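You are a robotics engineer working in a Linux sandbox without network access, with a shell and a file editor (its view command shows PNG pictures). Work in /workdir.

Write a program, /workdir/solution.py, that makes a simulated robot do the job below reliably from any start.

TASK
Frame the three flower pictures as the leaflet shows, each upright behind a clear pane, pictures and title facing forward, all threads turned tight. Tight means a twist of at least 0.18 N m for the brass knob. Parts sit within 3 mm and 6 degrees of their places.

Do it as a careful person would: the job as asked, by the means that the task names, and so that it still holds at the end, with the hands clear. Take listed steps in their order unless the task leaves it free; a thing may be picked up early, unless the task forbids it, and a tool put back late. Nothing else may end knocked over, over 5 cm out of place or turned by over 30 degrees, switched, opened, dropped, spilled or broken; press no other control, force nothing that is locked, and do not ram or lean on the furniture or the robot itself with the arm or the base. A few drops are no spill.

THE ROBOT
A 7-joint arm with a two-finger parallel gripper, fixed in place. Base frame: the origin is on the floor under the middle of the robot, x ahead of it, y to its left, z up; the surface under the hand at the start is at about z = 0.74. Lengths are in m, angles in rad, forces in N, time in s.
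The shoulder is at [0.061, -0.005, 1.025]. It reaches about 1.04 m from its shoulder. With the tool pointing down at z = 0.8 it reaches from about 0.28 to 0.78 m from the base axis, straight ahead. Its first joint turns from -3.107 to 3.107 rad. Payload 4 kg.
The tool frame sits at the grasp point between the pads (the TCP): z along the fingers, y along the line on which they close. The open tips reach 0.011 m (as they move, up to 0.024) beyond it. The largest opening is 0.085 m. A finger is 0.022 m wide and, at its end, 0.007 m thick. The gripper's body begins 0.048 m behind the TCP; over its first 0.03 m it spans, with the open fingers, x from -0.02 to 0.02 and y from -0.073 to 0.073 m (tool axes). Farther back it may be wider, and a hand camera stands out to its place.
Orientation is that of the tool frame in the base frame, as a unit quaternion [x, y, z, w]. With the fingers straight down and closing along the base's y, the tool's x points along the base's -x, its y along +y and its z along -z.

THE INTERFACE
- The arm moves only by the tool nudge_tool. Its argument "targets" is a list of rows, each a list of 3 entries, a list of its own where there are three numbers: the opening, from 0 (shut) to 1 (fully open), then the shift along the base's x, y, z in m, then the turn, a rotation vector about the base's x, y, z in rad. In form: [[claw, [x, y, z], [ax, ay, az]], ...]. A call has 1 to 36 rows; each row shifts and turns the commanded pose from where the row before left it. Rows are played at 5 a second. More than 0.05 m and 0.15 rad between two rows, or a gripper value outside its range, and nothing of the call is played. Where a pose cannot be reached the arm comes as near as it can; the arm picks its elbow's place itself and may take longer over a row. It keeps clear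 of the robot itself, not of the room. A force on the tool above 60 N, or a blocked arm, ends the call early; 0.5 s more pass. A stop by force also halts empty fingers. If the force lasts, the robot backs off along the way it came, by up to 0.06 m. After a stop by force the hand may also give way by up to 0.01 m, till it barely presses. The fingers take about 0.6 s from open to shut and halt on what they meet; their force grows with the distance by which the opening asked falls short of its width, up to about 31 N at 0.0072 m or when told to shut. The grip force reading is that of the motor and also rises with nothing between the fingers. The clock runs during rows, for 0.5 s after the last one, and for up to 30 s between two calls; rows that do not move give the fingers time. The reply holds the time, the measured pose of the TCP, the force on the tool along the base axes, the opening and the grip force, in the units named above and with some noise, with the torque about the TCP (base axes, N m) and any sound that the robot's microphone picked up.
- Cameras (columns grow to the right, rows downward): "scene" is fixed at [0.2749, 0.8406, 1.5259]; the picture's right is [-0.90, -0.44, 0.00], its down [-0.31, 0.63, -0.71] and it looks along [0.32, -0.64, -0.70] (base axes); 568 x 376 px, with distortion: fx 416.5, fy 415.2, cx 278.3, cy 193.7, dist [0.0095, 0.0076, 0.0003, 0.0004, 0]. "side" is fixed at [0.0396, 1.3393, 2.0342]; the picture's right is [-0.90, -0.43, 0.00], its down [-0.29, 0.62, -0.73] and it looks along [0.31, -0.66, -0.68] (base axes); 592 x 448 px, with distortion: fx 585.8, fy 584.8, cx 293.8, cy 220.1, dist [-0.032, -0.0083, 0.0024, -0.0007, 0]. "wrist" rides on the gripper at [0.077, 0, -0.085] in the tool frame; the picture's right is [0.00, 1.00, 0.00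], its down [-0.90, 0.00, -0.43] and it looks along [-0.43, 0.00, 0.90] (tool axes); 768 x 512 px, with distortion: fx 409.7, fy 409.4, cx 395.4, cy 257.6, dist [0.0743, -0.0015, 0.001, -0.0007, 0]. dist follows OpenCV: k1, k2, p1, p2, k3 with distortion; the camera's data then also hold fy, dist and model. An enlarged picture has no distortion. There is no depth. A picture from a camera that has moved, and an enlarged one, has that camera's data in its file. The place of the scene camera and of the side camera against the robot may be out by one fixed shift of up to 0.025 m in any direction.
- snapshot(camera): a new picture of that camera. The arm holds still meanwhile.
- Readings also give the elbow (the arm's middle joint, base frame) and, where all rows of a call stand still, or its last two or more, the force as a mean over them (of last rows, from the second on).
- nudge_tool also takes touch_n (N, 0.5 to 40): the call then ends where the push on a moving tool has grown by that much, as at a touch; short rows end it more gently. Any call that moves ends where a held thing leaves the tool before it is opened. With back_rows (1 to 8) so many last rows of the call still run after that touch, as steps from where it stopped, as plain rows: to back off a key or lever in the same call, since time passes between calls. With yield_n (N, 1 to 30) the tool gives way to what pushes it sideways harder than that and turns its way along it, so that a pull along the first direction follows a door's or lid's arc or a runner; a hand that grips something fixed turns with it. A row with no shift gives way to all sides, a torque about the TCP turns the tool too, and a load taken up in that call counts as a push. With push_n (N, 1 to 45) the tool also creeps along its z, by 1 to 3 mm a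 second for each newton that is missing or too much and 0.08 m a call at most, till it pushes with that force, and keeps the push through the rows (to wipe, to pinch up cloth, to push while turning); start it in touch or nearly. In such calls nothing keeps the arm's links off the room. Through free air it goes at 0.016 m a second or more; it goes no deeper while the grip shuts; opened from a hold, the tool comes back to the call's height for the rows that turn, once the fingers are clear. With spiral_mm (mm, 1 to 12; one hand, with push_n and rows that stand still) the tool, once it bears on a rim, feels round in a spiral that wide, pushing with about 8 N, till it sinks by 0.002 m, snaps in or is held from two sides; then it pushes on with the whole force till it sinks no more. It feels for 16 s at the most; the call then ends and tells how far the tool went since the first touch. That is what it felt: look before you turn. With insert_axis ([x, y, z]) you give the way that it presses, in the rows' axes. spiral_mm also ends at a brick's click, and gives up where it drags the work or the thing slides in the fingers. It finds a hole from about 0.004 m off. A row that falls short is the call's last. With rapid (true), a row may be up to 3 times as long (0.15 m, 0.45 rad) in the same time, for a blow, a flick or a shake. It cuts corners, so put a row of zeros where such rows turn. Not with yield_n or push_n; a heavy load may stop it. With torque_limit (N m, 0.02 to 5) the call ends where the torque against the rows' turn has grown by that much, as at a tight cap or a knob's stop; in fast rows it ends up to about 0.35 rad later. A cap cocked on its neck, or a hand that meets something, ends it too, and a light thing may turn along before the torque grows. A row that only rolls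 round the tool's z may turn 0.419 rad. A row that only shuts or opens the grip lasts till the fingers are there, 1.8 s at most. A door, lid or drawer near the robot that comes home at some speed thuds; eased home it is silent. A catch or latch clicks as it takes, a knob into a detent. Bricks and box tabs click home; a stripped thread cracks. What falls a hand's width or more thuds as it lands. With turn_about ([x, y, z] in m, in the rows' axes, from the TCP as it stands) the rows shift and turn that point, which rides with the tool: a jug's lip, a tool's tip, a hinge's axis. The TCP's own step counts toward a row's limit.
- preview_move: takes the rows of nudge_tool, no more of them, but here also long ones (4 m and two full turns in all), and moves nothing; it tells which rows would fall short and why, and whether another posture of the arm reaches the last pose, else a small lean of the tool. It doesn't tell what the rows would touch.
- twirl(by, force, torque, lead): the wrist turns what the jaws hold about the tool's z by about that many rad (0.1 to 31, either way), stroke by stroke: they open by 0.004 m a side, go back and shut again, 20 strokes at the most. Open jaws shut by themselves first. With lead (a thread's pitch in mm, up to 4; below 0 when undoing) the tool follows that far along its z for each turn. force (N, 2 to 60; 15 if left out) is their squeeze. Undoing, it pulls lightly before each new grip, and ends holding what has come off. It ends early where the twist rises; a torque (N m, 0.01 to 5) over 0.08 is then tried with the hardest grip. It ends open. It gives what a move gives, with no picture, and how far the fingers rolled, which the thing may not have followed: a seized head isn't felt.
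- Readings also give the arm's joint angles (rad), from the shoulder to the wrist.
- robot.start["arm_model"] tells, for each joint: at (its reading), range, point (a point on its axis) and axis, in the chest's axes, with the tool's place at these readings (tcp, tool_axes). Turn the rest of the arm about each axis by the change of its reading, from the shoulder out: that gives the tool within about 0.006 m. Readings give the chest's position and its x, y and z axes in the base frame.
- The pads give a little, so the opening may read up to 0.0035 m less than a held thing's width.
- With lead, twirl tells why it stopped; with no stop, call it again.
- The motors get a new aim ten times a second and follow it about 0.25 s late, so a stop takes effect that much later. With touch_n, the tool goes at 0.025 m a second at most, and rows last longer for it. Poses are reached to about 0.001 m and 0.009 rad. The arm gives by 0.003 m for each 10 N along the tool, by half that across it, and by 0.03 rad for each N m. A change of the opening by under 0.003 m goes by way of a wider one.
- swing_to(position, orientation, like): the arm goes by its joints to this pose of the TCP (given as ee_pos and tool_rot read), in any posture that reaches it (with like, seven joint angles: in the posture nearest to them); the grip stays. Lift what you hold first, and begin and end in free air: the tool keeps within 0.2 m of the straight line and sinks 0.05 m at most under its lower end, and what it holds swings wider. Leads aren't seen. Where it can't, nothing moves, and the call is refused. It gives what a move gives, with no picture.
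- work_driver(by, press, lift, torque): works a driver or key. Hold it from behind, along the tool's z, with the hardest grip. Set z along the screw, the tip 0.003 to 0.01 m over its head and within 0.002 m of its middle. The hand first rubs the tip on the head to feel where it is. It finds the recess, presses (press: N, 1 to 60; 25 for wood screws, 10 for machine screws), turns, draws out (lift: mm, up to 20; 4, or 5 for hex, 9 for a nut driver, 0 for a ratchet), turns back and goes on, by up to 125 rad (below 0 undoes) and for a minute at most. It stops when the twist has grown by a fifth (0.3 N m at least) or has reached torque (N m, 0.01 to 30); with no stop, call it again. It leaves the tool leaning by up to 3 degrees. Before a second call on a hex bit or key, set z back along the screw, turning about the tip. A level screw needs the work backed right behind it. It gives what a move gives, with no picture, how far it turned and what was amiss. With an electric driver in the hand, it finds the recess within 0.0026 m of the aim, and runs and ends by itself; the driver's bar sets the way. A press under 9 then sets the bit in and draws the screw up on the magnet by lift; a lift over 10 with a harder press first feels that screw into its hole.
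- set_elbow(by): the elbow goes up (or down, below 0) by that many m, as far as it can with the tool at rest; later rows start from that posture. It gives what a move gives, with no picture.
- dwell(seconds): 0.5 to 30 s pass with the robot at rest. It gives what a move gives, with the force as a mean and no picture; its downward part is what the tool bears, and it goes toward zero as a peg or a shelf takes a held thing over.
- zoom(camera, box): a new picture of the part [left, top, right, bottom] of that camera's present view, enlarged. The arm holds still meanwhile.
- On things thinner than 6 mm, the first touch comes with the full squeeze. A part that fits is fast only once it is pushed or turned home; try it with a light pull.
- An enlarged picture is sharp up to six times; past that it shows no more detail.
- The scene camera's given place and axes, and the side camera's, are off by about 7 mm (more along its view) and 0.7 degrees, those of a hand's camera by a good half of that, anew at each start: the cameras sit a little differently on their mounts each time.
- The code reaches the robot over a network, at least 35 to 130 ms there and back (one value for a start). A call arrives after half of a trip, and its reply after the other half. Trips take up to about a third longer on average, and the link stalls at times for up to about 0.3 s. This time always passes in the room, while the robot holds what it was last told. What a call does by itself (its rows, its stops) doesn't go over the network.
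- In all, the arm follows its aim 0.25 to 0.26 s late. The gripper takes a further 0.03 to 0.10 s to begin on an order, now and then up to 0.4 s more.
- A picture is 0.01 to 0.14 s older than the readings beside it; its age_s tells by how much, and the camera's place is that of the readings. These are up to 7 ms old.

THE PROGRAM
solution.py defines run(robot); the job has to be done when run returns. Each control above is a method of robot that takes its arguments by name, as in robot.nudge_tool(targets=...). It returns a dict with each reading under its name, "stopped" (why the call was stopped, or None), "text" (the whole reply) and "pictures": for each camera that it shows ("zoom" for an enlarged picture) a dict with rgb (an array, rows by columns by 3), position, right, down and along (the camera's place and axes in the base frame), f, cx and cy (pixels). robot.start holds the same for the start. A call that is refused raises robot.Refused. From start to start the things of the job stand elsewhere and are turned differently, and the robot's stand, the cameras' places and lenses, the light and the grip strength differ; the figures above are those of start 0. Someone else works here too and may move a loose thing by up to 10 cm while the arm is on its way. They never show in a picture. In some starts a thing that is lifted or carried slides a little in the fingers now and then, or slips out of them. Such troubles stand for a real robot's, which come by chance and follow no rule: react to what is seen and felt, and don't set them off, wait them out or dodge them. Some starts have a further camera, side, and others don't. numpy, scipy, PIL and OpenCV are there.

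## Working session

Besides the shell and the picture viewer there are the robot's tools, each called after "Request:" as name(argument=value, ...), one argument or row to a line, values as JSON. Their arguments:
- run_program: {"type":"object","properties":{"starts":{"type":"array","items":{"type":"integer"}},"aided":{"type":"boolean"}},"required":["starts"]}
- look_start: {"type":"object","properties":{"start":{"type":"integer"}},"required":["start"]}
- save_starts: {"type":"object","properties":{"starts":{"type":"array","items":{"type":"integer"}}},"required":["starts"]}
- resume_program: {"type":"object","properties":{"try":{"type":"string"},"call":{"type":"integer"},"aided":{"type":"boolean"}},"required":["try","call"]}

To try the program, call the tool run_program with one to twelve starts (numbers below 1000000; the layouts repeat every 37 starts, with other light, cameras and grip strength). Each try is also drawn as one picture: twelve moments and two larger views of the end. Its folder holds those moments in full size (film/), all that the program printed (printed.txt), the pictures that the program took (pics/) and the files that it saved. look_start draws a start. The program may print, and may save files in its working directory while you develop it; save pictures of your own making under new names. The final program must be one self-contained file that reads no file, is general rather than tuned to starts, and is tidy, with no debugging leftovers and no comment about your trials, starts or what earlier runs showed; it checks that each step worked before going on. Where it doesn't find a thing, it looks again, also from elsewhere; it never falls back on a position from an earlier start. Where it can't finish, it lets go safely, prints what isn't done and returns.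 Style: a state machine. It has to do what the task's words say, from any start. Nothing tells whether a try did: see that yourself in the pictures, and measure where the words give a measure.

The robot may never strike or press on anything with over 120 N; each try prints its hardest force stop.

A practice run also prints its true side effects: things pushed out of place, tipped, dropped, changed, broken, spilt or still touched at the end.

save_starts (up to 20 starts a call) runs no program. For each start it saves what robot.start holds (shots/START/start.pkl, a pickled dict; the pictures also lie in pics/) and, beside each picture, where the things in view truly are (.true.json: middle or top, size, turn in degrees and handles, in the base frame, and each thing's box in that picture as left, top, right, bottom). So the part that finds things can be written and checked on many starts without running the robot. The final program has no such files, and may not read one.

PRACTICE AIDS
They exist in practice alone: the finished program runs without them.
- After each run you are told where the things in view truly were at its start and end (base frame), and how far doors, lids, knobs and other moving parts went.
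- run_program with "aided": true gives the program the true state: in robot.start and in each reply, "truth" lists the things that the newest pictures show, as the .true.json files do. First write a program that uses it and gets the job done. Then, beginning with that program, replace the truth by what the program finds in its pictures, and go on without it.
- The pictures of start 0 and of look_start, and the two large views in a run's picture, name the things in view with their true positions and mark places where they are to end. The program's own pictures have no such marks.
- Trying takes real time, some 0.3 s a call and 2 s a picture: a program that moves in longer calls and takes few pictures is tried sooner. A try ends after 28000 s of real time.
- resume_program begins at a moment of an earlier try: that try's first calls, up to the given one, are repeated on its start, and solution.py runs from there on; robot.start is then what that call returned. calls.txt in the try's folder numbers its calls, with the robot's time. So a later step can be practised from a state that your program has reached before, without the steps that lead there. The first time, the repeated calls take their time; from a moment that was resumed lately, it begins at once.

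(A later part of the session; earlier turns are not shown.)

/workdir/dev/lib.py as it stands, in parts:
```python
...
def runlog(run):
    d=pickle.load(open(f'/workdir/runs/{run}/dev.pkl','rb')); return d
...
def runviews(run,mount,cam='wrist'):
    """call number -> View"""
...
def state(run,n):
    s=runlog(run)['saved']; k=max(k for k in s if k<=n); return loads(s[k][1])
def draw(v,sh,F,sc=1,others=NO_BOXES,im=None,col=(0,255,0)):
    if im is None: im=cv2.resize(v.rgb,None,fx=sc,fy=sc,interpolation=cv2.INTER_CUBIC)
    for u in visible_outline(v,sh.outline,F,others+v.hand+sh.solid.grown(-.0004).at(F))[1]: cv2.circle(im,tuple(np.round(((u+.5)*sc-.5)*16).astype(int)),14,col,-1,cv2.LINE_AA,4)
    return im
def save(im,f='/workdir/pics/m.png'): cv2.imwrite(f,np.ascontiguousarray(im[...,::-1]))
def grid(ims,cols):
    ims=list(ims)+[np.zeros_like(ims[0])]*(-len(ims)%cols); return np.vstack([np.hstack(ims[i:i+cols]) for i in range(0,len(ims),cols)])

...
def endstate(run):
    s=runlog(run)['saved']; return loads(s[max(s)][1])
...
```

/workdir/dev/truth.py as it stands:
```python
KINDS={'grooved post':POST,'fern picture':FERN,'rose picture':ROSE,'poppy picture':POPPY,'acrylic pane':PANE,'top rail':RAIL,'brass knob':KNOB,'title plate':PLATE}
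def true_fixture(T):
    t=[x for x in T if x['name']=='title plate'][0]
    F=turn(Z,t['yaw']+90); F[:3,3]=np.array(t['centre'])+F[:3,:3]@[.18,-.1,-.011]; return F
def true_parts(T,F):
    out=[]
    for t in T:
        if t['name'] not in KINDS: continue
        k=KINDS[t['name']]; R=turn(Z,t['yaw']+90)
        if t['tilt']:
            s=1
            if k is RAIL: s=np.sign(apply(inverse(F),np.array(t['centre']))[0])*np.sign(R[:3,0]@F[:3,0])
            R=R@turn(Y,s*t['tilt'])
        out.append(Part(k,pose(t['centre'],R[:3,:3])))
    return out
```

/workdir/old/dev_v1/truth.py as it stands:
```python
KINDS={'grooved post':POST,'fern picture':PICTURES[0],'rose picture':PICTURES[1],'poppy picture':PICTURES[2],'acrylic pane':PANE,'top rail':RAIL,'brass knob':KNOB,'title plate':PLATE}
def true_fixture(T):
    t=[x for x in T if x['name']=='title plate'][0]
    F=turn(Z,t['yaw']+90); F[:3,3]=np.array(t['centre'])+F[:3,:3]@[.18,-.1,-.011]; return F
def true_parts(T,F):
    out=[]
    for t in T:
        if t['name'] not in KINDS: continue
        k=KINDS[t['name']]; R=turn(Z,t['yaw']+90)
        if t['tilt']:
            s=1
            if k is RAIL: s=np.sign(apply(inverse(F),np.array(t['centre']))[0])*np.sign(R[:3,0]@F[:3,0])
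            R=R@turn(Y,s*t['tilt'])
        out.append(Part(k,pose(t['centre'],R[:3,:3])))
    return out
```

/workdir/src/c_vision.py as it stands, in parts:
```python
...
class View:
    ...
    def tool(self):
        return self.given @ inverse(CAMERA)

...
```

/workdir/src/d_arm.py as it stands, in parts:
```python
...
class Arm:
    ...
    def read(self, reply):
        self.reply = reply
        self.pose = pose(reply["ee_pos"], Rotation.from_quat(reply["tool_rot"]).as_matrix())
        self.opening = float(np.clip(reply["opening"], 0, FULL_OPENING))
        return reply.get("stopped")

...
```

```bash
cd /workdir && grep -E "firm|torque|down" runs/015_start2/notes.txt | sed -n '45,75p' | sed 's/the commanded pose is now the measured one//' | cut -c1-230; echo; for s in 1 5; do grep -E "firm|torque|down" runs/015_start$s/notes.txt | sed -n '1,45p' | sed 's/the commanded pose is now the measured one//; s/stopped in row//' | cut -c1-190; echo; done; grep -h -i -A3 "twirl" runs/011_start0/printed.txt | head -30 | cut -c1-400
```

```text
#620 t1146    down 4.351 0.142 1.701 [ 0.146 -0.119  1.155] [-1.3, 0.2, -1.1] [0.04, -0.06, -0.04] 0.027 6.100 stopped in row 2: the torque grew by the amount asked; 
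#629 t1157    firm stopped in row 3: the torque grew by the amount asked;  0.321 [-0.162 -0.037  0.648] [0.4, 0.5, 0.2] [0.08, 0.07, -0.07] 0.026 [ 0.005 -0.003  0.005]
#633 t1161 torque -0.022
#638 t1170    down 4.213 1.476 1.466 [0.283 0.45  1.012] [-0.3, -1.1, 0.7] [-0.01, 0.03, -0.04] 0.026 5.200 stopped in row 5: the torque grew by the amount asked; 
#647 t1180    firm stopped in row 3: the torque grew by the amount asked;  0.347 [0.307 0.283 0.309] [1.1, 1.0, 0.1] [0.11, 0.06, -0.13] 0.026 [-0.007  0.003  0.   ]
#651 t1185 torque -0.032
#656 t1191    down 4.206 0.191 1.436 [0.538 0.113 0.976] [-0.3, 1.1, -0.6] [-0.05, 0.01, 0.02] 0.026 7.700 stopped in row 2: the torque grew by the amount asked; 
#665 t1202    firm stopped in row 3: the torque grew by the amount asked;  0.389 [-0.164 -0.283 -0.224] [-0.8, 1.0, -1.0] [-0.07, -0.01, -0.09] 0.026 [-0.007  0.013 -0.005]
#669 t1206 torque -0.042
#674 t1213    down 4.210 0.133 1.415 [0.152 0.119 0.67 ] [-0.4, -0.4, 0.5] [-0.06, 0.01, -0.04] 0.026 5.800 stopped in row 2: the torque grew by the amount asked; 
#683 t1223    firm stopped in row 3: the torque grew by the amount asked;  0.403 [-0.085 -0.17   0.375] [-1.5, 1.6, -0.7] [0.07, 0.0, -0.14] 0.026 [ 0.01  -0.005 -0.015]
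#687 t1228 torque -0.017
#692 t1234    down 4.233 0.127 1.395 [0.09  0.15  0.854] [0.7, -0.1, 0.5] [-0.02, -0.04, 0.03] 0.026 7.900 stopped in row 2: the torque grew by the amount asked; 
#701 t1245    firm stopped in row 3: the torque grew by the amount asked;  0.426 [ 0.003 -0.303 -0.436] [-0.4, 0.2, -0.3] [-0.08, -0.01, -0.13] 0.026 [-0.005 -0.013 -0.007]
#705 t1249 torque -0.030
#710 t1256    down 4.240 0.084 1.381 [ 0.323 -0.246  0.955] [0.0, 0.7, -1.3] [-0.01, -0.06, 0.0] 0.026 6.000 stopped in row 2: the torque grew by the amount asked; 
#719 t1271    firm None -0.089 [-0.276 -0.091  0.063] [1.5, -0.6, -0.3] [0.03, -0.02, 0.1] 0.026 [-0.002  0.015  0.   ]
#723 t1276 torque 0.050
#728 t1283    down 4.084 0.254 1.341 [ 1.241 -1.027 -0.169] [-1.0, -0.5, 0.1] [-0.05, 0.08, 0.04] 0.026 5.400 stopped in row 2: the torque grew by the amount asked; 
#737 t1298    firm None -0.248 [-1.094 -0.319 -0.071] [1.3, 1.3, 0.1] [-0.03, -0.11, 0.16] 0.026 [0.01  0.018 0.015]
#741 t1302 torque 0.037
#746 t1309    down 4.252 0.311 1.291 [ 0.097 -0.406  0.885] [-0.1, -0.1, 0.0] [0.01, 0.02, -0.02] 0.026 4.800 stopped in row 2: the torque grew by the amount asked; 
#755 t1320    firm stopped in row 3: the torque grew by the amount asked;  0.253 [-0.215 -0.42  -0.116] [0.2, -0.2, 0.8] [0.02, 0.08, -0.13] 0.026 [-0.005  0.003 -0.002]
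#759 t1325 torque -0.067
#764 t1338    down 4.201 4.197 0.623 [-0.014 -0.495  0.521] [1.7, 0.2, 0.1] [-0.03, 0.01, 0.03] 0.026 5.000 None
#769 t1346    down 4.103 0.194 0.592 [ 0.334 -0.297  0.596] [-0.5, 0.6, 0.5] [0.01, -0.01, 0.01] 0.026 5.400 stopped in row 2: the torque grew by the amount asked; 
#778 t1362    firm None -0.272 [-0.468 -0.02  -0.102] [0.3, 2.2, 0.7] [-0.03, -0.07, 0.24] 0.026 [-0.025  0.005  0.   ]
#782 t1366 torque 0.115
#791 t1377    firm stopped in row 4: the torque grew by the amount asked;  0.012 [0.273 0.262 1.202] [-0.2, -0.9, -0.3] [0.11, 0.01, -0.11] 0.025 [ 0.025  0.003 -0.02 ]
#795 t1382 torque -0.015
#800 t1391    down 4.475 0.843 0.458 [-0.286 -0.276  0.968] [0.0, 0.2, 0.4] [0.0, 0.02, 0.01] 0.026 5.500 stopped in row 3: the torque grew by the amount asked; 

#537 t1000    down 1.341 1.341 5.625 [ 1.31  -1.076 -0.004] [0.2, 1.3, -0.4] [0.03, -0.05, 0.01] 0.025 6.300 None
#543 t1013    down 3.857 3.856 5.011 [1.919 0.59  1.479] [-4.3, -0.4, -0.5] [0.02, 0.06, 0.0] 0.026 4.400 None
#548 t1024    down 3.943 3.947 4.383 [1.414 0.548 0.156] [-3.5, -0.9, 0.4] [-0.02, 0.07, 0.06] 0.025 4.900 None
#553 t1035    down 3.897 3.905 3.763 [0.394 0.598 0.735] [-3.8, -0.8, 0.8] [0.03, 0.03, 0.07] 0.026 5.000 None
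#558 t1047    down 3.906 3.916 3.142 [0.522 2.088 0.809] [-4.8, 0.3, 0.2] [-0.01, 0.07, 0.01] 0.026 4.300 None
#563 t1058    down 3.910 3.911 2.519 [0.903 0.746 0.687] [-2.0, -0.6, 0.7] [0.03, 0.04, 0.01] 0.026 4.300 None
#568 t1069    down 3.891 3.898 1.900 [-0.095  1.499  0.37 ] [-4.5, 0.7, -1.0] [0.02, 0.09, -0.02] 0.026 5.000 None
#573 t1081    down 3.959 3.961 1.270 [ 0.472 -0.168  0.743] [0.0, 0.1, 0.2] [0.02, 0.0, -0.02] 0.026 5.300 None
#578 t1091    down 3.877 3.884 0.653 [0.353 0.988 0.628] [-2.2, 1.3, 0.2] [-0.03, 0.02, -0.03] 0.026 4.900 None
#583 t1103    down 3.983 3.985 0.019 [ 0.319 -0.255 -0.005] [-0.4, -0.7, -0.7] [0.01, 0.04, -0.02] 0.025 8.500 None
#588 t1114    down 3.864 3.861 -0.596 [0.798 1.379 1.179] [-0.2, 0.7, -0.1] [0.04, -0.02, -0.03] 0.025 4.400 None
#593 t1126    down 3.911 3.908 -1.218 [-0.118 -0.517  0.075] [-1.3, -0.8, -0.3] [0.0, 0.02, 0.07] 0.026 5.900 None
#602 t1138    firm  6: the torque grew by the amount asked;  -0.890 [-0.783  0.688  0.563] [0.8, -0.3, 0.3] [-0.05, 0.02, -0.08] 0.026 [-0.015 -0.003  0.005]
#606 t1143 torque -0.062
#611 t1151    down 4.158 0.208 -1.251 [ 0.113 -2.061  1.062] [0.5, -0.4, -0.6] [-0.01, 0.02, -0.05] 0.026 9.000  2: the torque grew by the amount asked; 
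#620 t1164    firm  6: the torque grew by the amount asked;  -0.721 [-0.431 -0.183 -0.13 ] [0.7, 0.4, 1.8] [-0.05, 0.07, 0.0] 0.026 [ 0.     0.005 -0.023]
#624 t1168 torque 0.025
#629 t1176    down 3.964 0.375 -1.310 [-0.161 -0.931  0.858] [0.1, -0.8, 0.2] [-0.03, -0.03, -0.03] 0.026 5.800  2: the torque grew by the amount asked; 
#638 t1187    firm  3: the torque grew by the amount asked;  -0.445 [-0.972  0.364 -0.332] [1.0, 0.0, -0.9] [-0.03, 0.07, -0.19] 0.026 [ 0.007  0.01  -0.005]
#642 t1191 torque -0.010
#647 t1199    down 3.849 0.339 -1.364 [-0.028 -1.128  1.159] [-0.5, 0.5, 0.2] [-0.02, 0.02, -0.03] 0.026 9.400  2: the torque grew by the amount asked; 
#656 t1209    firm  3: the torque grew by the amount asked;  -0.445 [-1.28   0.485  0.37 ] [0.7, 0.0, 0.9] [0.09, -0.09, -0.14] 0.026 [-0.002 -0.013 -0.01 ]
#660 t1214 torque 0.015
#665 t1222    down 3.847 0.608 -1.461 [ 0.108 -0.875  0.95 ] [-0.9, 0.1, -0.7] [-0.02, 0.0, -0.03] 0.026 7.800  2: the torque grew by the amount asked; 
#674 t1232    firm  2: the torque grew by the amount asked;  -0.471 [-0.898  0.355  0.27 ] [1.3, 1.3, 0.3] [0.02, 0.01, -0.25] 0.026 [0.01  0.003 0.01 ]
#678 t1237 torque 0.067
#683 t1247    down 3.871 1.993 -1.778 [-0.824 -1.144 -1.138] [-0.3, -0.2, 0.6] [-0.06, 0.03, -0.07] 0.026 10.600  7: the torque grew by the amount asked; 
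#692 t1256    firm  2: the torque grew by the amount asked;  -0.487 [-0.684 -0.09  -0.928] [1.5, 0.3, -0.6] [-0.04, 0.02, -0.2] 0.026 [ 0.007 -0.005 -0.003]
#696 t1261 torque -0.018
#701 t1271    down 3.892 2.102 -2.113 [-0.934 -0.567 -0.139] [0.9, 0.9, 0.4] [-0.03, 0.02, 0.01] 0.026 5.700  7: the torque grew by the amount asked; 
#710 t1281    firm  3: the torque grew by the amount asked;  -0.501 [-0.771 -0.209 -0.725] [1.7, 0.0, -0.1] [0.09, -0.05, -0.14] 0.026 [-0.005  0.007  0.01 ]
#714 t1285 torque -0.003
#719 t1293    down 3.891 0.094 -2.128 [-0.187 -2.519 -0.453] [0.3, -1.0, -0.1] [-0.01, -0.01, -0.01] 0.026 9.500  2: the torque grew by the amount asked; 
#728 t1304    firm  2: the torque grew by the amount asked;  -0.511 [-0.848  0.096  0.377] [-0.1, 0.6, -0.4] [0.04, 0.0, -0.21] 0.025 [-0.01  -0.005  0.022]
#732 t1308 torque -0.040
#737 t1317    down 3.920 1.384 -2.348 [-0.938 -1.523  0.946] [-0.5, 1.1, 0.7] [-0.05, 0.01, -0.01] 0.026 5.900  4: the torque grew by the amount asked; 
#746 t1327    firm  2: the torque grew by the amount asked;  -0.478 [-0.734 -0.38  -1.028] [1.8, 0.8, -0.3] [0.01, 0.03, -0.22] 0.025 [-0.003  0.013  0.013]
#750 t1331 torque -0.068
#755 t1342    down 3.870 2.009 -2.668 [-1.213 -0.845  0.462] [0.3, 2.1, -0.7] [-0.02, 0.01, 0.01] 0.026 10.100  7: the torque grew by the amount asked; 
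#764 t1352    firm  3: the torque grew by the amount asked;  -0.513 [-0.747 -0.142 -0.72 ] [1.4, 0.4, 0.0] [-0.08, 0.09, -0.16] 0.026 [0.005 0.015 0.005]
#768 t1356 torque -0.048
#783 t1385    down 4.555 4.559 2.275 [ 1.832  0.367 -0.525] [-3.4, 0.9, 2.6] [0.02, 0.07, 0.01] 0.026 4.700 None
#788 t1398    down 3.897 3.901 1.655 [ 0.111 -0.254  1.155] [-1.7, 0.4, 0.5] [0.01, 0.06, 0.04] 0.026 4.200 None
#793 t1407    down 3.969 0.450 1.583 [-0.023  0.185  1.183] [0.3, -1.1, 0.1] [-0.02, 0.03, 0.01] 0.026 4.500  3: the torque grew by the amount asked; 
#802 t1416    firm  3: the torque grew by the amount asked;  1.372 [-0.221 -0.863 -0.117] [1.0, 0.9, -0.1] [-0.1, 0.12, -0.21] 0.026 [ 0.    -0.003 -0.003]

#418 t758    down 0.400 0.397 6.049 [ 1.972 -0.321 -0.277] [0.2, -0.1, 0.3] [-0.04, -0.03, 0.01] 0.027 6.900 None
#424 t778    down 4.596 4.594 5.318 [0.071 0.188 0.966] [-3.3, 2.1, 0.5] [-0.02, -0.01, 0.04] 0.027 10.000 None
#429 t794    down 4.625 4.625 4.582 [ 0.345 -0.717  1.305] [0.5, 0.4, 0.2] [-0.01, 0.04, 0.0] 0.027 9.000 None
#434 t810    down 4.617 4.613 3.848 [0.663 0.432 1.067] [-2.7, -0.2, -0.3] [-0.01, 0.07, 0.0] 0.027 9.500 None
#439 t828    down 4.625 4.623 3.112 [ 0.034 -0.534  0.615] [-0.4, 1.1, -0.8] [-0.01, -0.05, -0.02] 0.027 9.700 None
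#444 t846    down 4.617 4.616 2.377 [0.268 0.169 1.092] [-1.5, -0.5, -0.5] [0.0, -0.03, 0.04] 0.027 8.900 None
#449 t863    down 4.631 4.635 1.640 [ 0.189 -0.186  0.97 ] [-0.3, 0.0, -0.3] [0.01, 0.04, 0.01] 0.027 9.400 None
#454 t880    down 4.618 4.618 0.905 [0.001 0.454 0.895] [-3.0, 1.1, 0.0] [-0.04, 0.0, 0.03] 0.027 9.100 None
#459 t898    down 4.601 4.599 0.174 [-0.137 -0.051  1.25 ] [-0.5, 1.2, 1.0] [-0.03, -0.04, -0.01] 0.027 9.700 None
#464 t909    down 4.594 1.106 -0.002 [-0.176  0.361  0.664] [0.8, -0.4, -0.2] [0.09, 0.16, -0.01] 0.028 13.200  4: the torque grew by the amount asked; 
#473 t922    firm  10: the torque grew by the amount asked;  0.412 [-0.32  -0.368  0.809] [-1.5, 0.0, 0.4] [0.15, 0.03, -0.05] 0.026 [ 0.     0.003 -0.01 ]
#477 t926 torque -0.002
#482 t933    down 4.641 0.040 -0.009 [ 0.381 -1.189  0.223] [0.1, -0.1, 0.4] [-0.03, 0.01, -0.04] 0.027 11.200  1: the torque grew by the amount asked; 
#491 t946    firm  7: the torque grew by the amount asked;  0.531 [ 0.325 -0.211  0.492] [0.1, -0.5, -0.1] [-0.02, 0.03, -0.16] 0.026 [-0.013 -0.013  0.005]
#495 t950 torque -0.035
#500 t957    down 4.643 0.049 -0.017 [-0.247 -0.606  0.225] [0.6, -0.7, 0.1] [0.02, 0.07, -0.1] 0.028 11.400  1: the torque grew by the amount asked; 
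#509 t968    firm  4: the torque grew by the amount asked;  0.653 [ 0.463 -0.166  0.359] [-1.0, 0.8, -0.2] [0.39, 0.24, -0.17] 0.026 [ 0.01  -0.007  0.002]
#513 t972 torque -0.057
#518 t978    down 4.651 0.011 -0.018 [-0.052 -0.701 -0.456] [0.2, 0.3, 0.5] [0.01, 0.04, -0.1] 0.028 11.700  1: the torque grew by the amount asked; 
#527 t989    firm  2: the torque grew by the amount asked;  0.737 [ 0.42  -0.575 -0.085] [0.2, -0.9, 0.0] [0.35, 0.33, -0.16] 0.027 [-0.005  0.003 -0.01 ]
#531 t993 torque -0.070
#536 t999    down 4.658 0.013 -0.021 [ 0.012 -0.375 -0.616] [1.8, 0.8, 1.4] [0.02, 0.04, -0.1] 0.028 11.400  1: the torque grew by the amount asked; 
#545 t1010    firm  3: the torque grew by the amount asked;  0.731 [ 0.517 -0.12  -0.043] [-1.1, 1.6, -0.3] [0.42, 0.21, -0.12] 0.026 [0.008 0.007 0.02 ]
#549 t1014 torque -0.100
#554 t1020    down 4.646 0.030 -0.025 [ 0.166 -0.857 -0.202] [1.6, 1.8, 0.7] [0.07, 0.06, -0.14] 0.028 12.000  1: the torque grew by the amount asked; 
#563 t1030    firm  3: the torque grew by the amount asked;  0.721 [ 0.288 -0.653  0.567] [-0.2, -0.1, -0.2] [0.2, 0.13, -0.16] 0.026 [-0.013  0.01  -0.005]
#567 t1035 torque -0.050
#572 t1041    down 4.657 0.008 -0.027 [-1.83   0.784 -0.35 ] [1.7, 0.3, 0.5] [0.05, 0.05, -0.1] 0.027 11.600  1: the torque grew by the amount asked; 
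#581 t1051    firm  3: the torque grew by the amount asked;  0.728 [ 0.337 -0.791  0.175] [-0.1, 1.6, 0.5] [0.16, 0.15, -0.15] 0.026 [ 0.013 -0.013 -0.003]
#585 t1056 torque -0.037
#590 t1062    down 4.643 0.026 -0.031 [ 0.108 -0.525 -0.261] [0.6, 0.4, 0.7] [0.04, 0.06, -0.14] 0.028 11.900  1: the torque grew by the amount asked; 
#599 t1072    firm  3: the torque grew by the amount asked;  0.728 [ 0.993 -0.314  0.699] [-0.6, 0.1, -0.6] [0.32, 0.31, -0.12] 0.026 [ 0.01  -0.005  0.018]
#603 t1076 torque -0.065
#608 t1082    down 4.636 0.022 -0.034 [-0.786  0.163 -0.232] [1.2, -0.2, 1.6] [0.11, -0.05, -0.13] 0.027 11.800  1: the torque grew by the amount asked; 
#617 t1094    firm  6: the torque grew by the amount asked;  0.581 [ 0.845 -0.722  0.304] [-1.8, 0.7, 0.1] [0.11, 0.02, -0.16] 0.026 [ 0.002 -0.007  0.   ]
#621 t1098 torque -0.065
#626 t1104    down 4.644 0.033 -0.040 [ 0.191 -0.741 -0.619] [0.9, 1.6, 1.2] [0.02, 0.05, -0.08] 0.027 12.100  1: the torque grew by the amount asked; 
#635 t1115    firm  3: the torque grew by the amount asked;  0.733 [ 0.666 -0.494  0.649] [-1.0, 0.0, 0.2] [0.26, 0.17, -0.18] 0.026 [-0.003 -0.005  0.015]
#639 t1119 torque -0.052
#644 t1125    down 4.646 0.036 -0.045 [-0.983 -0.168 -0.259] [1.5, 0.4, 0.2] [0.0, -0.05, -0.08] 0.027 11.200  1: the torque grew by the amount asked; 
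#653 t1135    firm  3: the torque grew by the amount asked;  0.723 [ 0.973 -0.569 -0.081] [1.3, 0.1, -0.9] [0.44, 0.26, -0.22] 0.026 [-0.015 -0.018 -0.005]
#657 t1140 torque -0.055
#679 t1183    down 4.662 0.015 3.328 [0.105 0.612 0.335] [-0.3, 0.2, -0.7] [-0.05, 0.07, -0.08] 0.028 11.700  1: the torque grew by the amount asked; 
#688 t1193    firm  3: the torque grew by the amount asked;  1.211 [1.147 0.066 0.146] [-0.9, -0.3, -0.6] [0.18, 0.19, -0.22] 0.026 [-0.007  0.    -0.007]
#692 t1197 torque -0.032

#310 t591 twirl knob [ 1.2 -1.8 10.3] yaw -52 F [0.0, 0.2, 0.0] T [0.05, -0.01, 0.0] o 0.0387 0.100  
#310 t591 time: 590.6 | ee_pos: [0.6658, 0.1276, 0.941] | tool_rot: [-0.559, 0.829, -0.001, 0.001] | wrist_force: [0.0, 0.2, 0.0] | mean force: [0.05, -0.06, -0.09] | torque: [0.05, -0.01, 0.0] | opening: 0.0387 | grasp_force: 0.1 | joint angles: [0.405, 0.85, 0.492, 0.946, -0.367, 1.417, -1.962] | elbow: [0.3528, 0.1212, 1.2991] | chest position: [0.0001, -0.0, 1.0248] | chest axes: [[1.0, 0.0, 0
#311 t591    truth [([0.664, 0.123, 0.915], 85.0, 0)]
#312 t662 twirl knob [ 4.2  3.7 12.8] yaw -103 F [-0.4, -0.3, -1.7] T [-0.01, 0.03, -0.03] o 0.0387 0.000  
#312 t662 time: 661.6 | ee_pos: [0.6679, 0.134, 0.9435] | tool_rot: [-0.148, 0.989, 0.002, 0.001] | wrist_force: [-0.4, -0.3, -1.7] | mean force: [0.4, -0.19, 0.2] | torque: [-0.01, 0.03, -0.03] | opening: 0.0387 | grasp_force: 0.0 | joint angles: [0.447, 0.873, 0.602, 0.925, -0.457, 1.452, -2.817] | elbow: [0.3557, 0.1329, 1.2932] | chest position: [0.0001, -0.0, 1.0248] | chest axes: [[1.0, 0.0,
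#313 t662    truth [([0.67, 0.131, 0.915], -47.0, 0)]
#314 t731 twirl knob [-10.5  10.1  16.1] yaw -104 F [-0.7, -1.0, -0.2] T [-0.01, -0.01, 0.01] o 0.0387 0.000  
#314 t731 time: 731.0 | ee_pos: [0.6534, 0.1405, 0.9468] | tool_rot: [-0.141, 0.99, 0.001, -0.006] | wrist_force: [-0.7, -1.0, -0.2] | mean force: [0.03, 0.4, 0.07] | torque: [-0.01, -0.01, 0.01] | opening: 0.0387 | grasp_force: 0.0 | joint angles: [0.478, 0.848, 0.611, 0.969, -0.449, 1.45, -2.84] | elbow: [0.3462, 0.1397, 1.3] | chest position: [0.0001, -0.0, 1.0248] | chest axes: [[1.0, 0.0, 0.0
#315 t731    truth [([0.657, 0.144, 0.915], -99.0, 0)]
#316 t786 twirl knob [-6.4 15.4 23.4] yaw 76 F [0.0, -0.3, 0.1] T [0.02, -0.01, 0.03] o 0.0002 22.300 the grip shut on nothing 
#316 t786 time: 786.2 | ee_pos: [0.6604, 0.1466, 0.9541] | tool_rot: [0.99, 0.139, -0.004, 0.001] | wrist_force: [0.0, -0.3, 0.1] | mean force: [-0.25, -0.58, 0.89] | torque: [0.02, -0.01, 0.03] | opening: 0.0002 | grasp_force: 22.3 | joint angles: [0.213, 0.829, -0.065, 0.89, 0.049, 1.433, 0.016] | elbow: [0.3674, 0.0601, 1.3096] | chest position: [0.0001, -0.0, 1.0248] | chest axes: [[1.0, 0.0, 
#317 t786    truth [([0.659, 0.15, 0.915], 79.0, 0)]
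#319 t788    truth [([0.651, 0.167, 0.912], 35.0, 72)]
```

```bash
cd /workdir && for s in 2 5; do echo "=== $s"; awk '/plan .*top rail/{f=1} /start_thread/{f=0} f' runs/015_start$s/notes.txt | cut -c1-200 | head -70; done
```

```text
=== 2
#259 t568 plan  top rail [-0.135  0.004  0.007] to [0.    0.    0.141] tilt 55 cost 0.400 fall 0.000 0.016
#262 t575 seen 0.811 [0.6 0.7 -0.0 | 0 -0 -5]
#266 t581 at grasp False [0.8 -0.3 0.3 | 2 1 -6] [0.5, 0.7, -0.3]
#267 t583 gripped 0.032 27.200 [0.7 -0.3 -0.0 | 3 2 -5] [0.4, 0.0, -0.4]
#268 t585 == carry real 937
#271 t590 held 0.818 [0.4 0.2 2.5 | -1 -1 0] end [0.2 2.2 -1.1 | -1 -0 -1] 0.032
#274 t594 over [ 0.4 -0.6 29.2] [ 0. -2.  0.] [-0.6, -0.7, -0.2] [-0.02, 0.03, 0.0]
#275 t596 lower 0.016 True [ 0.3  0.1 22.9] [ 0. -2.  0.] [-0.3, -0.1, -0.1] [-0.08, 0.01, -0.02]
#275 t596 == try_again real 953
#277 t597 held 0.852 [0.4 0.1 1.1 | 0 -4 -0] end [0.1 1.1 -0.3 | -4 -0 0] 0.032
#277 t597 held? 0.912 [1.4 0.0 1.7 | 0 -9 -0] end [0.0 2.1 0.0 | -9 -0 0]
#280 t603 over [ 0.1 -0.1 29.8] [-2.  6.  0.] [0.3, 0.1, -0.7] [-0.03, -0.03, -0.03]
#281 t604 lower 0.016 True [-0.1  0.4 23. ] [-2.  6.  0.] [-0.2, 0.3, -0.7] [0.1, -0.03, -0.03]
#281 t604 == try_again real 969
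#283 t606 held 0.887 [0.4 0.0 0.2 | -0 -4 0] end [0.0 0.3 0.1 | -4 -0 -0] 0.032
#283 t606 held? 0.919 [0.4 0.0 0.2 | -0 -4 0] end [0.0 0.3 0.1 | -4 -0 -0]
#285 t610 over [-0.1 -0.1 27.9] [-2.  7. -1.] [0.6, 0.3, -0.6] [-0.05, 0.03, 0.0]
#286 t612 lower 0.016 True [-0.4 -0.5 22.4] [1. 6. 0.] [-0.5, -0.1, -0.8] [0.04, -0.01, 0.03]
#286 t612 == try_again real 984
#288 t614 held 0.888 [0.4 0.0 0.4 | -0 -5 0] end [0.0 0.5 0.1 | -5 -0 -1] 0.032
#288 t614 held? 0.921 [0.5 -0.0 -0.8 | -1 -6 0] end [-0.0 -0.5 0.8 | -6 -0 -1]
#290 t617 over [-0.5 -0.5 29. ] [-1.  7.  2.] [-0.1, 0.0, -0.9] [-0.02, 0.01, -0.03]
#291 t619 lower 0.016 True [ 0.4  0.8 22.5] [1. 6. 0.] [0.2, 0.8, 0.6] [0.24, 0.02, 0.06]
#291 t619 == try_again real 997
#293 t620 held 0.886 [0.4 0.0 0.5 | -1 -6 0] end [0.0 0.5 -0.0 | -6 -0 -1] 0.032
#293 t620 held? 0.911 [1.9 -0.0 -0.6 | -1 -16 1] end [-0.0 0.2 1.7 | -16 0 -1]
#295 t624 over [-0.8  0.1 28.9] [-1.  7.  2.] [-0.9, 0.4, -0.7] [0.0, 0.01, -0.01]
#296 t626 lower 0.016 True [-0.3  0.5 22.6] [2. 3. 2.] [0.4, 0.3, 0.7] [0.01, 0.01, 0.03]
#296 t626 == try_again real 1011
#297 t628 SETBACK in try_again the top rail does not go in
#298 t628 == recover real 1015
#298 t628 == park real 1015
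#299 t629 == carry real 1017
#302 t633 held 0.874 [0.9 0.0 0.2 | -1 -10 1] end [0.0 0.5 0.6 | -10 -0 -1] 0.032
#304 t635 over [-0.2  0.1  4.3] [-0.  2. -2.] [-0.7, 1.3, -0.5] [-0.05, 0.0, -0.01]
#305 t637 lower -0.003 True [ 0.   0.1 -1.3] [ 3.  3. -3.] [-0.3, -0.7, 0.0] [0.08, -0.03, 0.05]
#308 t640 put 0.847 [-0.1 0.2 -2.1 | 0 -0 -8] foot 0.932 [0.6 0.8 0.0 | 0 -0 3] 0.001
#308 t640 == choose real 1032
#308 t640 == check_foot real 1032
#314 t652 check foot 0.837 [0.3 -0.2 -0.0 | 0 -0 1]
#314 t652 == choose real 1055
#314 t652 plan  top rail [-0.125 -0.026  0.007] to [ 0.    -0.     0.141] tilt 55 cost 0.760 fall 0.000 0.016
#317 t662 seen 0.835 [-0.5 -3.3 -0.0 | -0 -0 -8]
#321 t667 at grasp False [0.1 -0.7 0.2 | 7 2 -5] [-0.2, 0.9, -0.3]
#322 t668 gripped 0.032 27.600 [0.1 -0.5 0.2 | 9 3 -5] [0.4, 0.0, 1.0]
#323 t670 == carry real 1076
#326 t675 held 0.920 [0.6 0.2 2.0 | -2 -5 1] end [0.1 2.0 -0.6 | -5 -0 -2] 0.032
#328 t677 over [ 0.5 -0.4 29.5] [-1. -1. -4.] [0.3, -0.1, 0.2] [-0.01, 0.02, 0.01]
#329 t679 lower 0.016 False [ 0.1  0.3 15.4] [ 0. -1. -2.] [0.0, 0.2, -1.1] [-0.01, 0.01, 0.03]
#330 t680 lower 0.007 False [0.  0.3 8. ] [ 6. -2. -3.] [-1.0, -1.1, 2.5] [0.24, 0.04, 0.01]
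#331 t682 lower -0.003 True [-0.3  0.2  7.5] [ 4. -2. -3.] [0.6, -0.2, -0.7] [0.01, -0.01, 0.03]
#334 t684 put 0.877 [-0.1 0.5 -0.4 | 1 0 -6] foot 0.951 [-0.4 0.6 0.0 | -0 -0 -0] 0.001
#334 t684 == choose real 1100
#334 t684 plan  knob [-0.257  0.123  0.003] to [0.    0.144 0.163] tilt 5 cost 0.150 fall 0.000 0.016
#337 t692 seen 0.910 [0.2 -0.2 0.0 | 0 -0 0]
#341 t698 at grasp False [-0.6 0.1 0.2 | 2 -4 -2] [0.6, -0.7, -0.6]
#342 t699 gripped 0.026 28.000 [-0.6 0.1 0.3 | 2 -4 -2] [-0.3, -0.7, 0.1]
#343 t701 == carry real 1118
#346 t706 held 0.962 [-0.3 0.0 -0.2 | -0 1 -0] end [-0.1 -0.3 0.1 | 1 -1 0] 0.026
#348 t708 over [ 0.6 -0.6 14.9] [-0.  2. -4.] [0.4, -0.3, -0.6] [0.02, 0.02, -0.03]
#349 t709 over [ 0.1  1.  13.5] [ 2.  1. -4.] [-0.8, -0.2, -1.0] [-0.01, 0.01, -0.01]
#350 t710 over [-0.2 -0.1 13.1] [ 2.  1. -4.] [-0.1, -0.2, -2.4] [-0.01, 0.0, -0.01]
#351 t712 lower 0.001 True [-0.7  0.5  5.8] [ 1.  3. -4.] [0.2, -0.7, 0.1] [0.04, 0.07, 0.02]
=== 5
#264 t520 plan  top rail [-0.105 -0.     0.007] to [-0.125 -0.026  0.007] tilt -15 cost 1.900 fall 0.000 0.016
#267 t528 seen 0.906 [-0.6 -1.0 -0.1 | -0 0 2]
#271 t534 at grasp False [-0.2 0.2 0.8 | 4 -5 6] [0.2, 0.4, -0.1]
#272 t536 gripped 0.032 41.700 [-0.1 0.1 0.3 | -1 -6 6] [-0.7, 0.2, -0.8]
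#273 t538 == carry real 899
#276 t540 held 0.982 [0.1 0.0 0.3 | -1 -4 -5] end [0.0 -0.0 -0.3 | -4 0 5] 0.032
#278 t542 over [0.1 0.3 5. ] [-2.  3.  2.] [-0.2, 0.5, -0.7] [0.02, 0.02, 0.02]
#279 t544 lower -0.003 True [0.2 0.1 0.2] [-0.  2.  3.] [0.1, 1.1, 0.8] [0.03, -0.03, 0.02]
#282 t546 put 0.813 [-0.0 -0.6 -0.9 | -3 0 6] foot 0.814 [1.8 -1.1 0.0 | -0 -0 -3] 0.003
#282 t546 == choose real 914
#282 t546 == check_foot real 914
#288 t558 check foot 0.802 [2.1 -0.6 0.0 | -0 -0 -2]
#288 t558 == choose real 926
#288 t558 plan  top rail [-0.125 -0.026  0.007] to [ 0.    -0.     0.141] tilt 55 cost 0.400 fall 0.000 0.016
#291 t563 seen 0.742 [0.1 1.6 -0.0 | 0 0 2]
#295 t569 at grasp False [-0.2 0.7 -0.3 | 2 -2 5] [-0.1, 0.6, 0.1]
#296 t571 gripped 0.032 41.000 [-0.2 0.4 -0.4 | 2 -2 5] [-0.3, 0.8, 0.2]
#297 t573 == carry real 942
#300 t578 held 0.802 [0.5 -0.1 2.4 | 2 4 -1] end [-0.1 2.4 -0.9 | 4 0 3] 0.032
#303 t581 over [-0.3 -0.4 29.7] [-2. -2.  0.] [0.2, -0.7, -0.5] [-0.03, 0.01, -0.01]
#304 t583 lower 0.016 True [ 0.   0.7 23.4] [ 5. -4.  2.] [-0.7, 0.0, 0.0] [-0.01, -0.01, 0.0]
#304 t583 == try_again real 957
#306 t585 held 0.658 [1.0 0.0 1.8 | 0 -0 -0] end [0.0 2.0 -0.2 | -0 0 0] 0.032
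#306 t585 held? 0.813 [2.5 0.0 0.3 | -0 -25 0] end [0.0 1.3 1.6 | -25 0 -0]
#309 t590 over [ 0.7 -0.5 29. ] [-8.  4.  2.] [-0.1, 0.4, -1.5] [-0.05, -0.05, -0.01]
#310 t591 over [-0.4 -0.5 27.5] [-7.  3. -0.] [-0.2, 0.2, -1.8] [-0.03, -0.04, 0.0]
#311 t592 lower 0.016 True [-0.5 -0.2 24.8] [-12.   1.   0.] [0.0, -0.2, -0.1] [0.1, -0.01, 0.02]
#311 t592 == try_again real 975
#313 t594 held 0.797 [-0.2 0.0 0.9 | 1 -3 -0] end [0.0 0.6 -0.7 | -3 0 1] 0.032
#313 t594 held? 0.802 [-2.2 0.0 0.9 | 1 11 -0] end [0.0 -0.3 -2.1 | 11 -0 1]
#315 t597 over [ 0.  -0.6 29.1] [-3.  6.  1.] [0.5, 0.4, -1.5] [-0.03, 0.0, 0.01]
#316 t599 lower 0.016 True [ 0.3 -0.1 24.8] [-8.  5. -1.] [-0.7, 0.1, -0.4] [0.0, -0.02, -0.01]
#316 t599 == try_again real 987
#318 t600 held 0.646 [0.3 0.1 2.2 | 1 1 -1] end [0.0 2.0 -1.0 | 1 -0 1] 0.032
#318 t600 held? 0.811 [2.1 -0.1 -1.3 | 0 -26 -0] end [-0.1 -0.4 2.1 | -26 0 0]
#320 t604 over [ 0.4 -0.1 29.5] [-8.  5. -1.] [0.4, 0.2, -0.2] [-0.05, -0.01, 0.01]
#321 t605 lower 0.016 True [-0.3  0.2 24.8] [-8.  5. -1.] [-0.5, -0.2, 0.1] [-0.02, 0.0, -0.04]
#321 t605 == try_again real 1000
#323 t607 held 0.686 [0.1 0.1 2.5 | 1 3 -1] end [0.1 2.2 -1.2 | 3 -0 1] 0.032
#323 t607 held? 0.803 [-3.6 0.0 0.9 | 1 20 -0] end [-0.0 -0.9 -3.2 | 20 -0 1]
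#325 t610 over [ 0.3 -1.1 29.6] [-9.  4.  0.] [-0.2, -0.1, -0.8] [-0.02, 0.02, 0.01]
#326 t611 over [ 0.1  0.9 26.7] [-10.   7.  -1.] [0.1, 0.1, -1.2] [-0.01, 0.03, -0.02]
#327 t612 over [ 0.1 -0.6 27.4] [ 6. -6. -0.] [0.4, 0.2, -0.8] [-0.03, 0.0, 0.0]
#328 t613 lower 0.016 True [ 0.4 -0.2 25. ] [ 1. -8. -1.] [-0.2, -0.5, 0.5] [-0.03, -0.01, -0.06]
#328 t613 == try_again real 1014
#329 t615 SETBACK in try_again the top rail does not go in
#330 t615 == recover real 1018
#330 t615 == park real 1018
#331 t616 == carry real 1020
#334 t620 held 0.747 [-1.6 -0.0 1.2 | -0 -8 -0] end [-0.0 -0.0 -2.1 | -8 -0 -0] 0.032
#334 t620 held? 0.797 [-5.0 -0.0 0.8 | -0 14 0] end [-0.0 -1.9 -4.4 | 14 -0 -0]
#336 t624 over [ 0.3 -0.6  5. ] [-2.  2. -1.] [-0.6, 0.9, -0.6] [-0.03, -0.03, -0.02]
#337 t626 lower -0.003 True [-0.7 -0.   0.9] [ 2.  2. -1.] [1.1, -0.1, 0.1] [0.1, 0.05, 0.1]
#340 t628 put 0.782 [-0.5 0.4 -2.2 | 1 0 -2] foot 0.794 [-0.2 1.0 0.0 | 0 0 1] 0.001
#340 t628 == choose real 1040
#340 t628 == check_foot real 1040
#346 t641 check foot 0.758 [-1.9 0.2 -0.0 | -0 -0 -9]
#346 t641 == choose real 1056
#346 t641 plan  top rail [-0.125 -0.026  0.007] to [-0.001 -0.     0.141] tilt 55 cost 0.760 fall 0.000 0.016
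#349 t646 seen 0.729 [-0.5 -3.4 -0.1 | -0 -0 -5]
#353 t652 at grasp False [0.2 0.2 -0.0 | 7 3 -1] [-0.2, 1.1, 0.5]
#354 t653 gripped 0.032 41.200 [-0.0 1.1 -0.9 | 7 5 -3] [0.4, 0.5, 0.8]
#355 t655 == carry real 1072
#358 t660 held 0.796 [0.2 0.1 1.0 | -2 -1 1] end [0.1 0.9 -0.4 | -1 -0 -2] 0.032
#360 t662 over [-0.6  0.2 29.4] [-3. -1. -1.] [-0.3, 0.3, -1.5] [0.03, -0.03, 0.02]
#361 t664 lower 0.016 False [ 0.7 -0.2 15.9] [-5. -2.  4.] [-0.3, -0.5, -1.6] [0.01, 0.01, -0.03]
#362 t665 lower 0.007 False [ 1.1  0.7 13.6] [ 2. -4.  1.] [-0.5, -1.8, 7.8] [0.08, 0.02, 0.29]
#363 t666 lower -0.003 True [ 1.1  0.9 13.1] [ 7. -7.  1.] [-0.3, 0.1, -0.4] [0.1, -0.04, -0.02]
#366 t669 put 0.732 [0.7 0.9 -0.5 | 1 0 0] foot 0.988 [0.7 1.0 -0.0 | 0 0 8] 0.002
#366 t669 == choose real 1097
```

```bash
cd /workdir && cat > t21.py <<'E'
exec(open('/workdir/dev/lib.py').read())
run=sys.argv[1]; S=endstate(run); V=runviews(run,S['arm'].mount); ims=[]
for n in map(int,sys.argv[2:]):
    s=state(run,n-1); v=V[n]; k=s['transfer'].part.kind
    im=draw(v,k,v.tool@s['held'],1.5); ims.append(im)
    T=[t for t in v.truth if t['name']=='top rail']; print(n,(v.tool@s['held'])[:3,3],T and T[0])
save(grid(ims,1))
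E
python t21.py 015_start2 271 326
```

```text
271 [0.535 0.275 0.944] {'name': 'top rail', 'centre': [0.565, 0.274, 0.937], 'size': [0.324, 0.032, 0.014], 'yaw': 90.0, 'tilt': 0, 'foot_top_z': [0.93, 0.944]}
326 [0.566 0.242 0.938] {'name': 'top rail', 'centre': [0.565, 0.275, 0.936], 'size': [0.324, 0.032, 0.014], 'yaw': 90.0, 'tilt': 0, 'foot_top_z': [0.929, 0.944]}
```

View /workdir/pics/m.png

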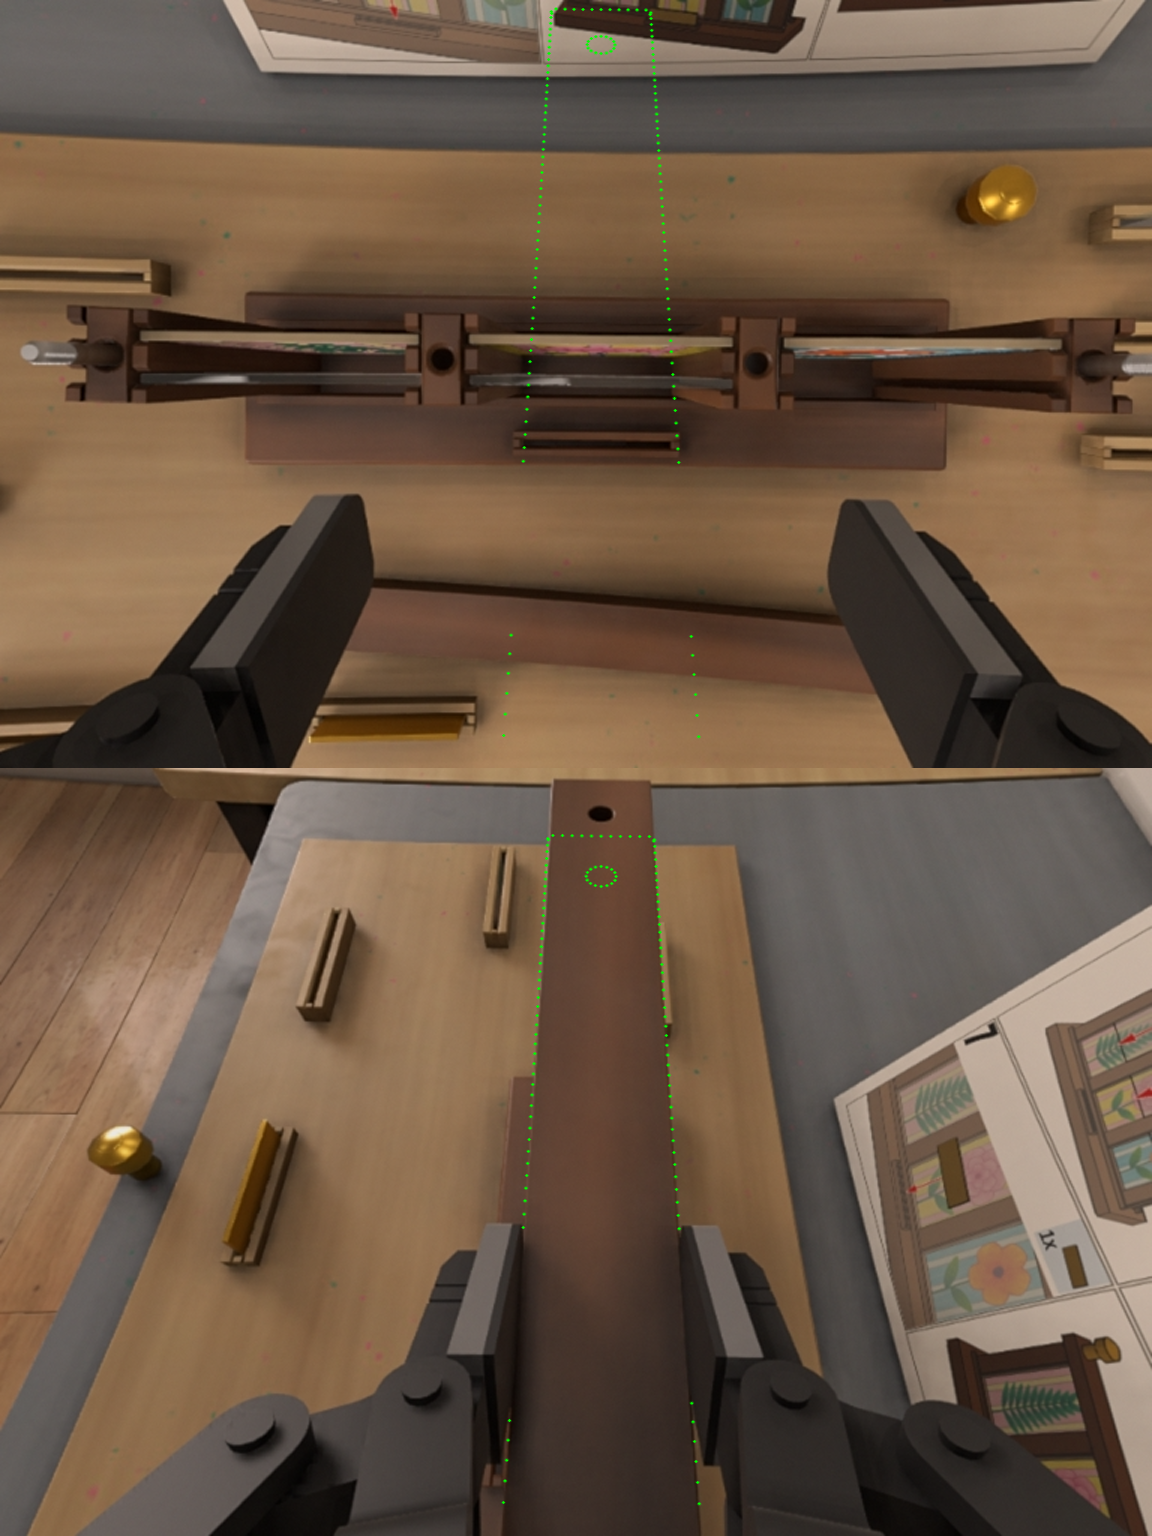

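```bash
cd /workdir && ls runs/015_start2/pics | grep -c wrist.json; ls runs/015_start2/pics | tail -5; cat runs/015_start2/pics/$(ls runs/015_start2/pics | grep wrist.json | tail -1) | head -c 900; python - <<'E'
exec(open('/workdir/dev/lib.py').read())
d=runlog('015_start2'); c=[c for c in d['log'] if c[1]=='snapshot' and c[2]['camera']=='wrist']; print(len(c)); print({k:v for k,v in c[-1][3].items() if k!='truth'})
E
```

```text
71
4203_wrist.png
659_wrist.json
659_wrist.png
950_wrist.json
950_wrist.png
{"position": [0.6259, 0.4191, 1.1007], "right": [0.0014, -1.0, -0.0014], "down": [-0.9352, -0.0018, 0.3541], "along": [-0.3541, 0.0008, -0.9353], "f": 409.7, "cx": 395.4, "cy": 257.6, "fy": 409.4, "dist": [0.0743, -0.0015, 0.001, -0.0007, 0], "model": "radial", "age_s": 0.042}70
{'stopped': None, 'text': 'taken', 'taken': ''}
```

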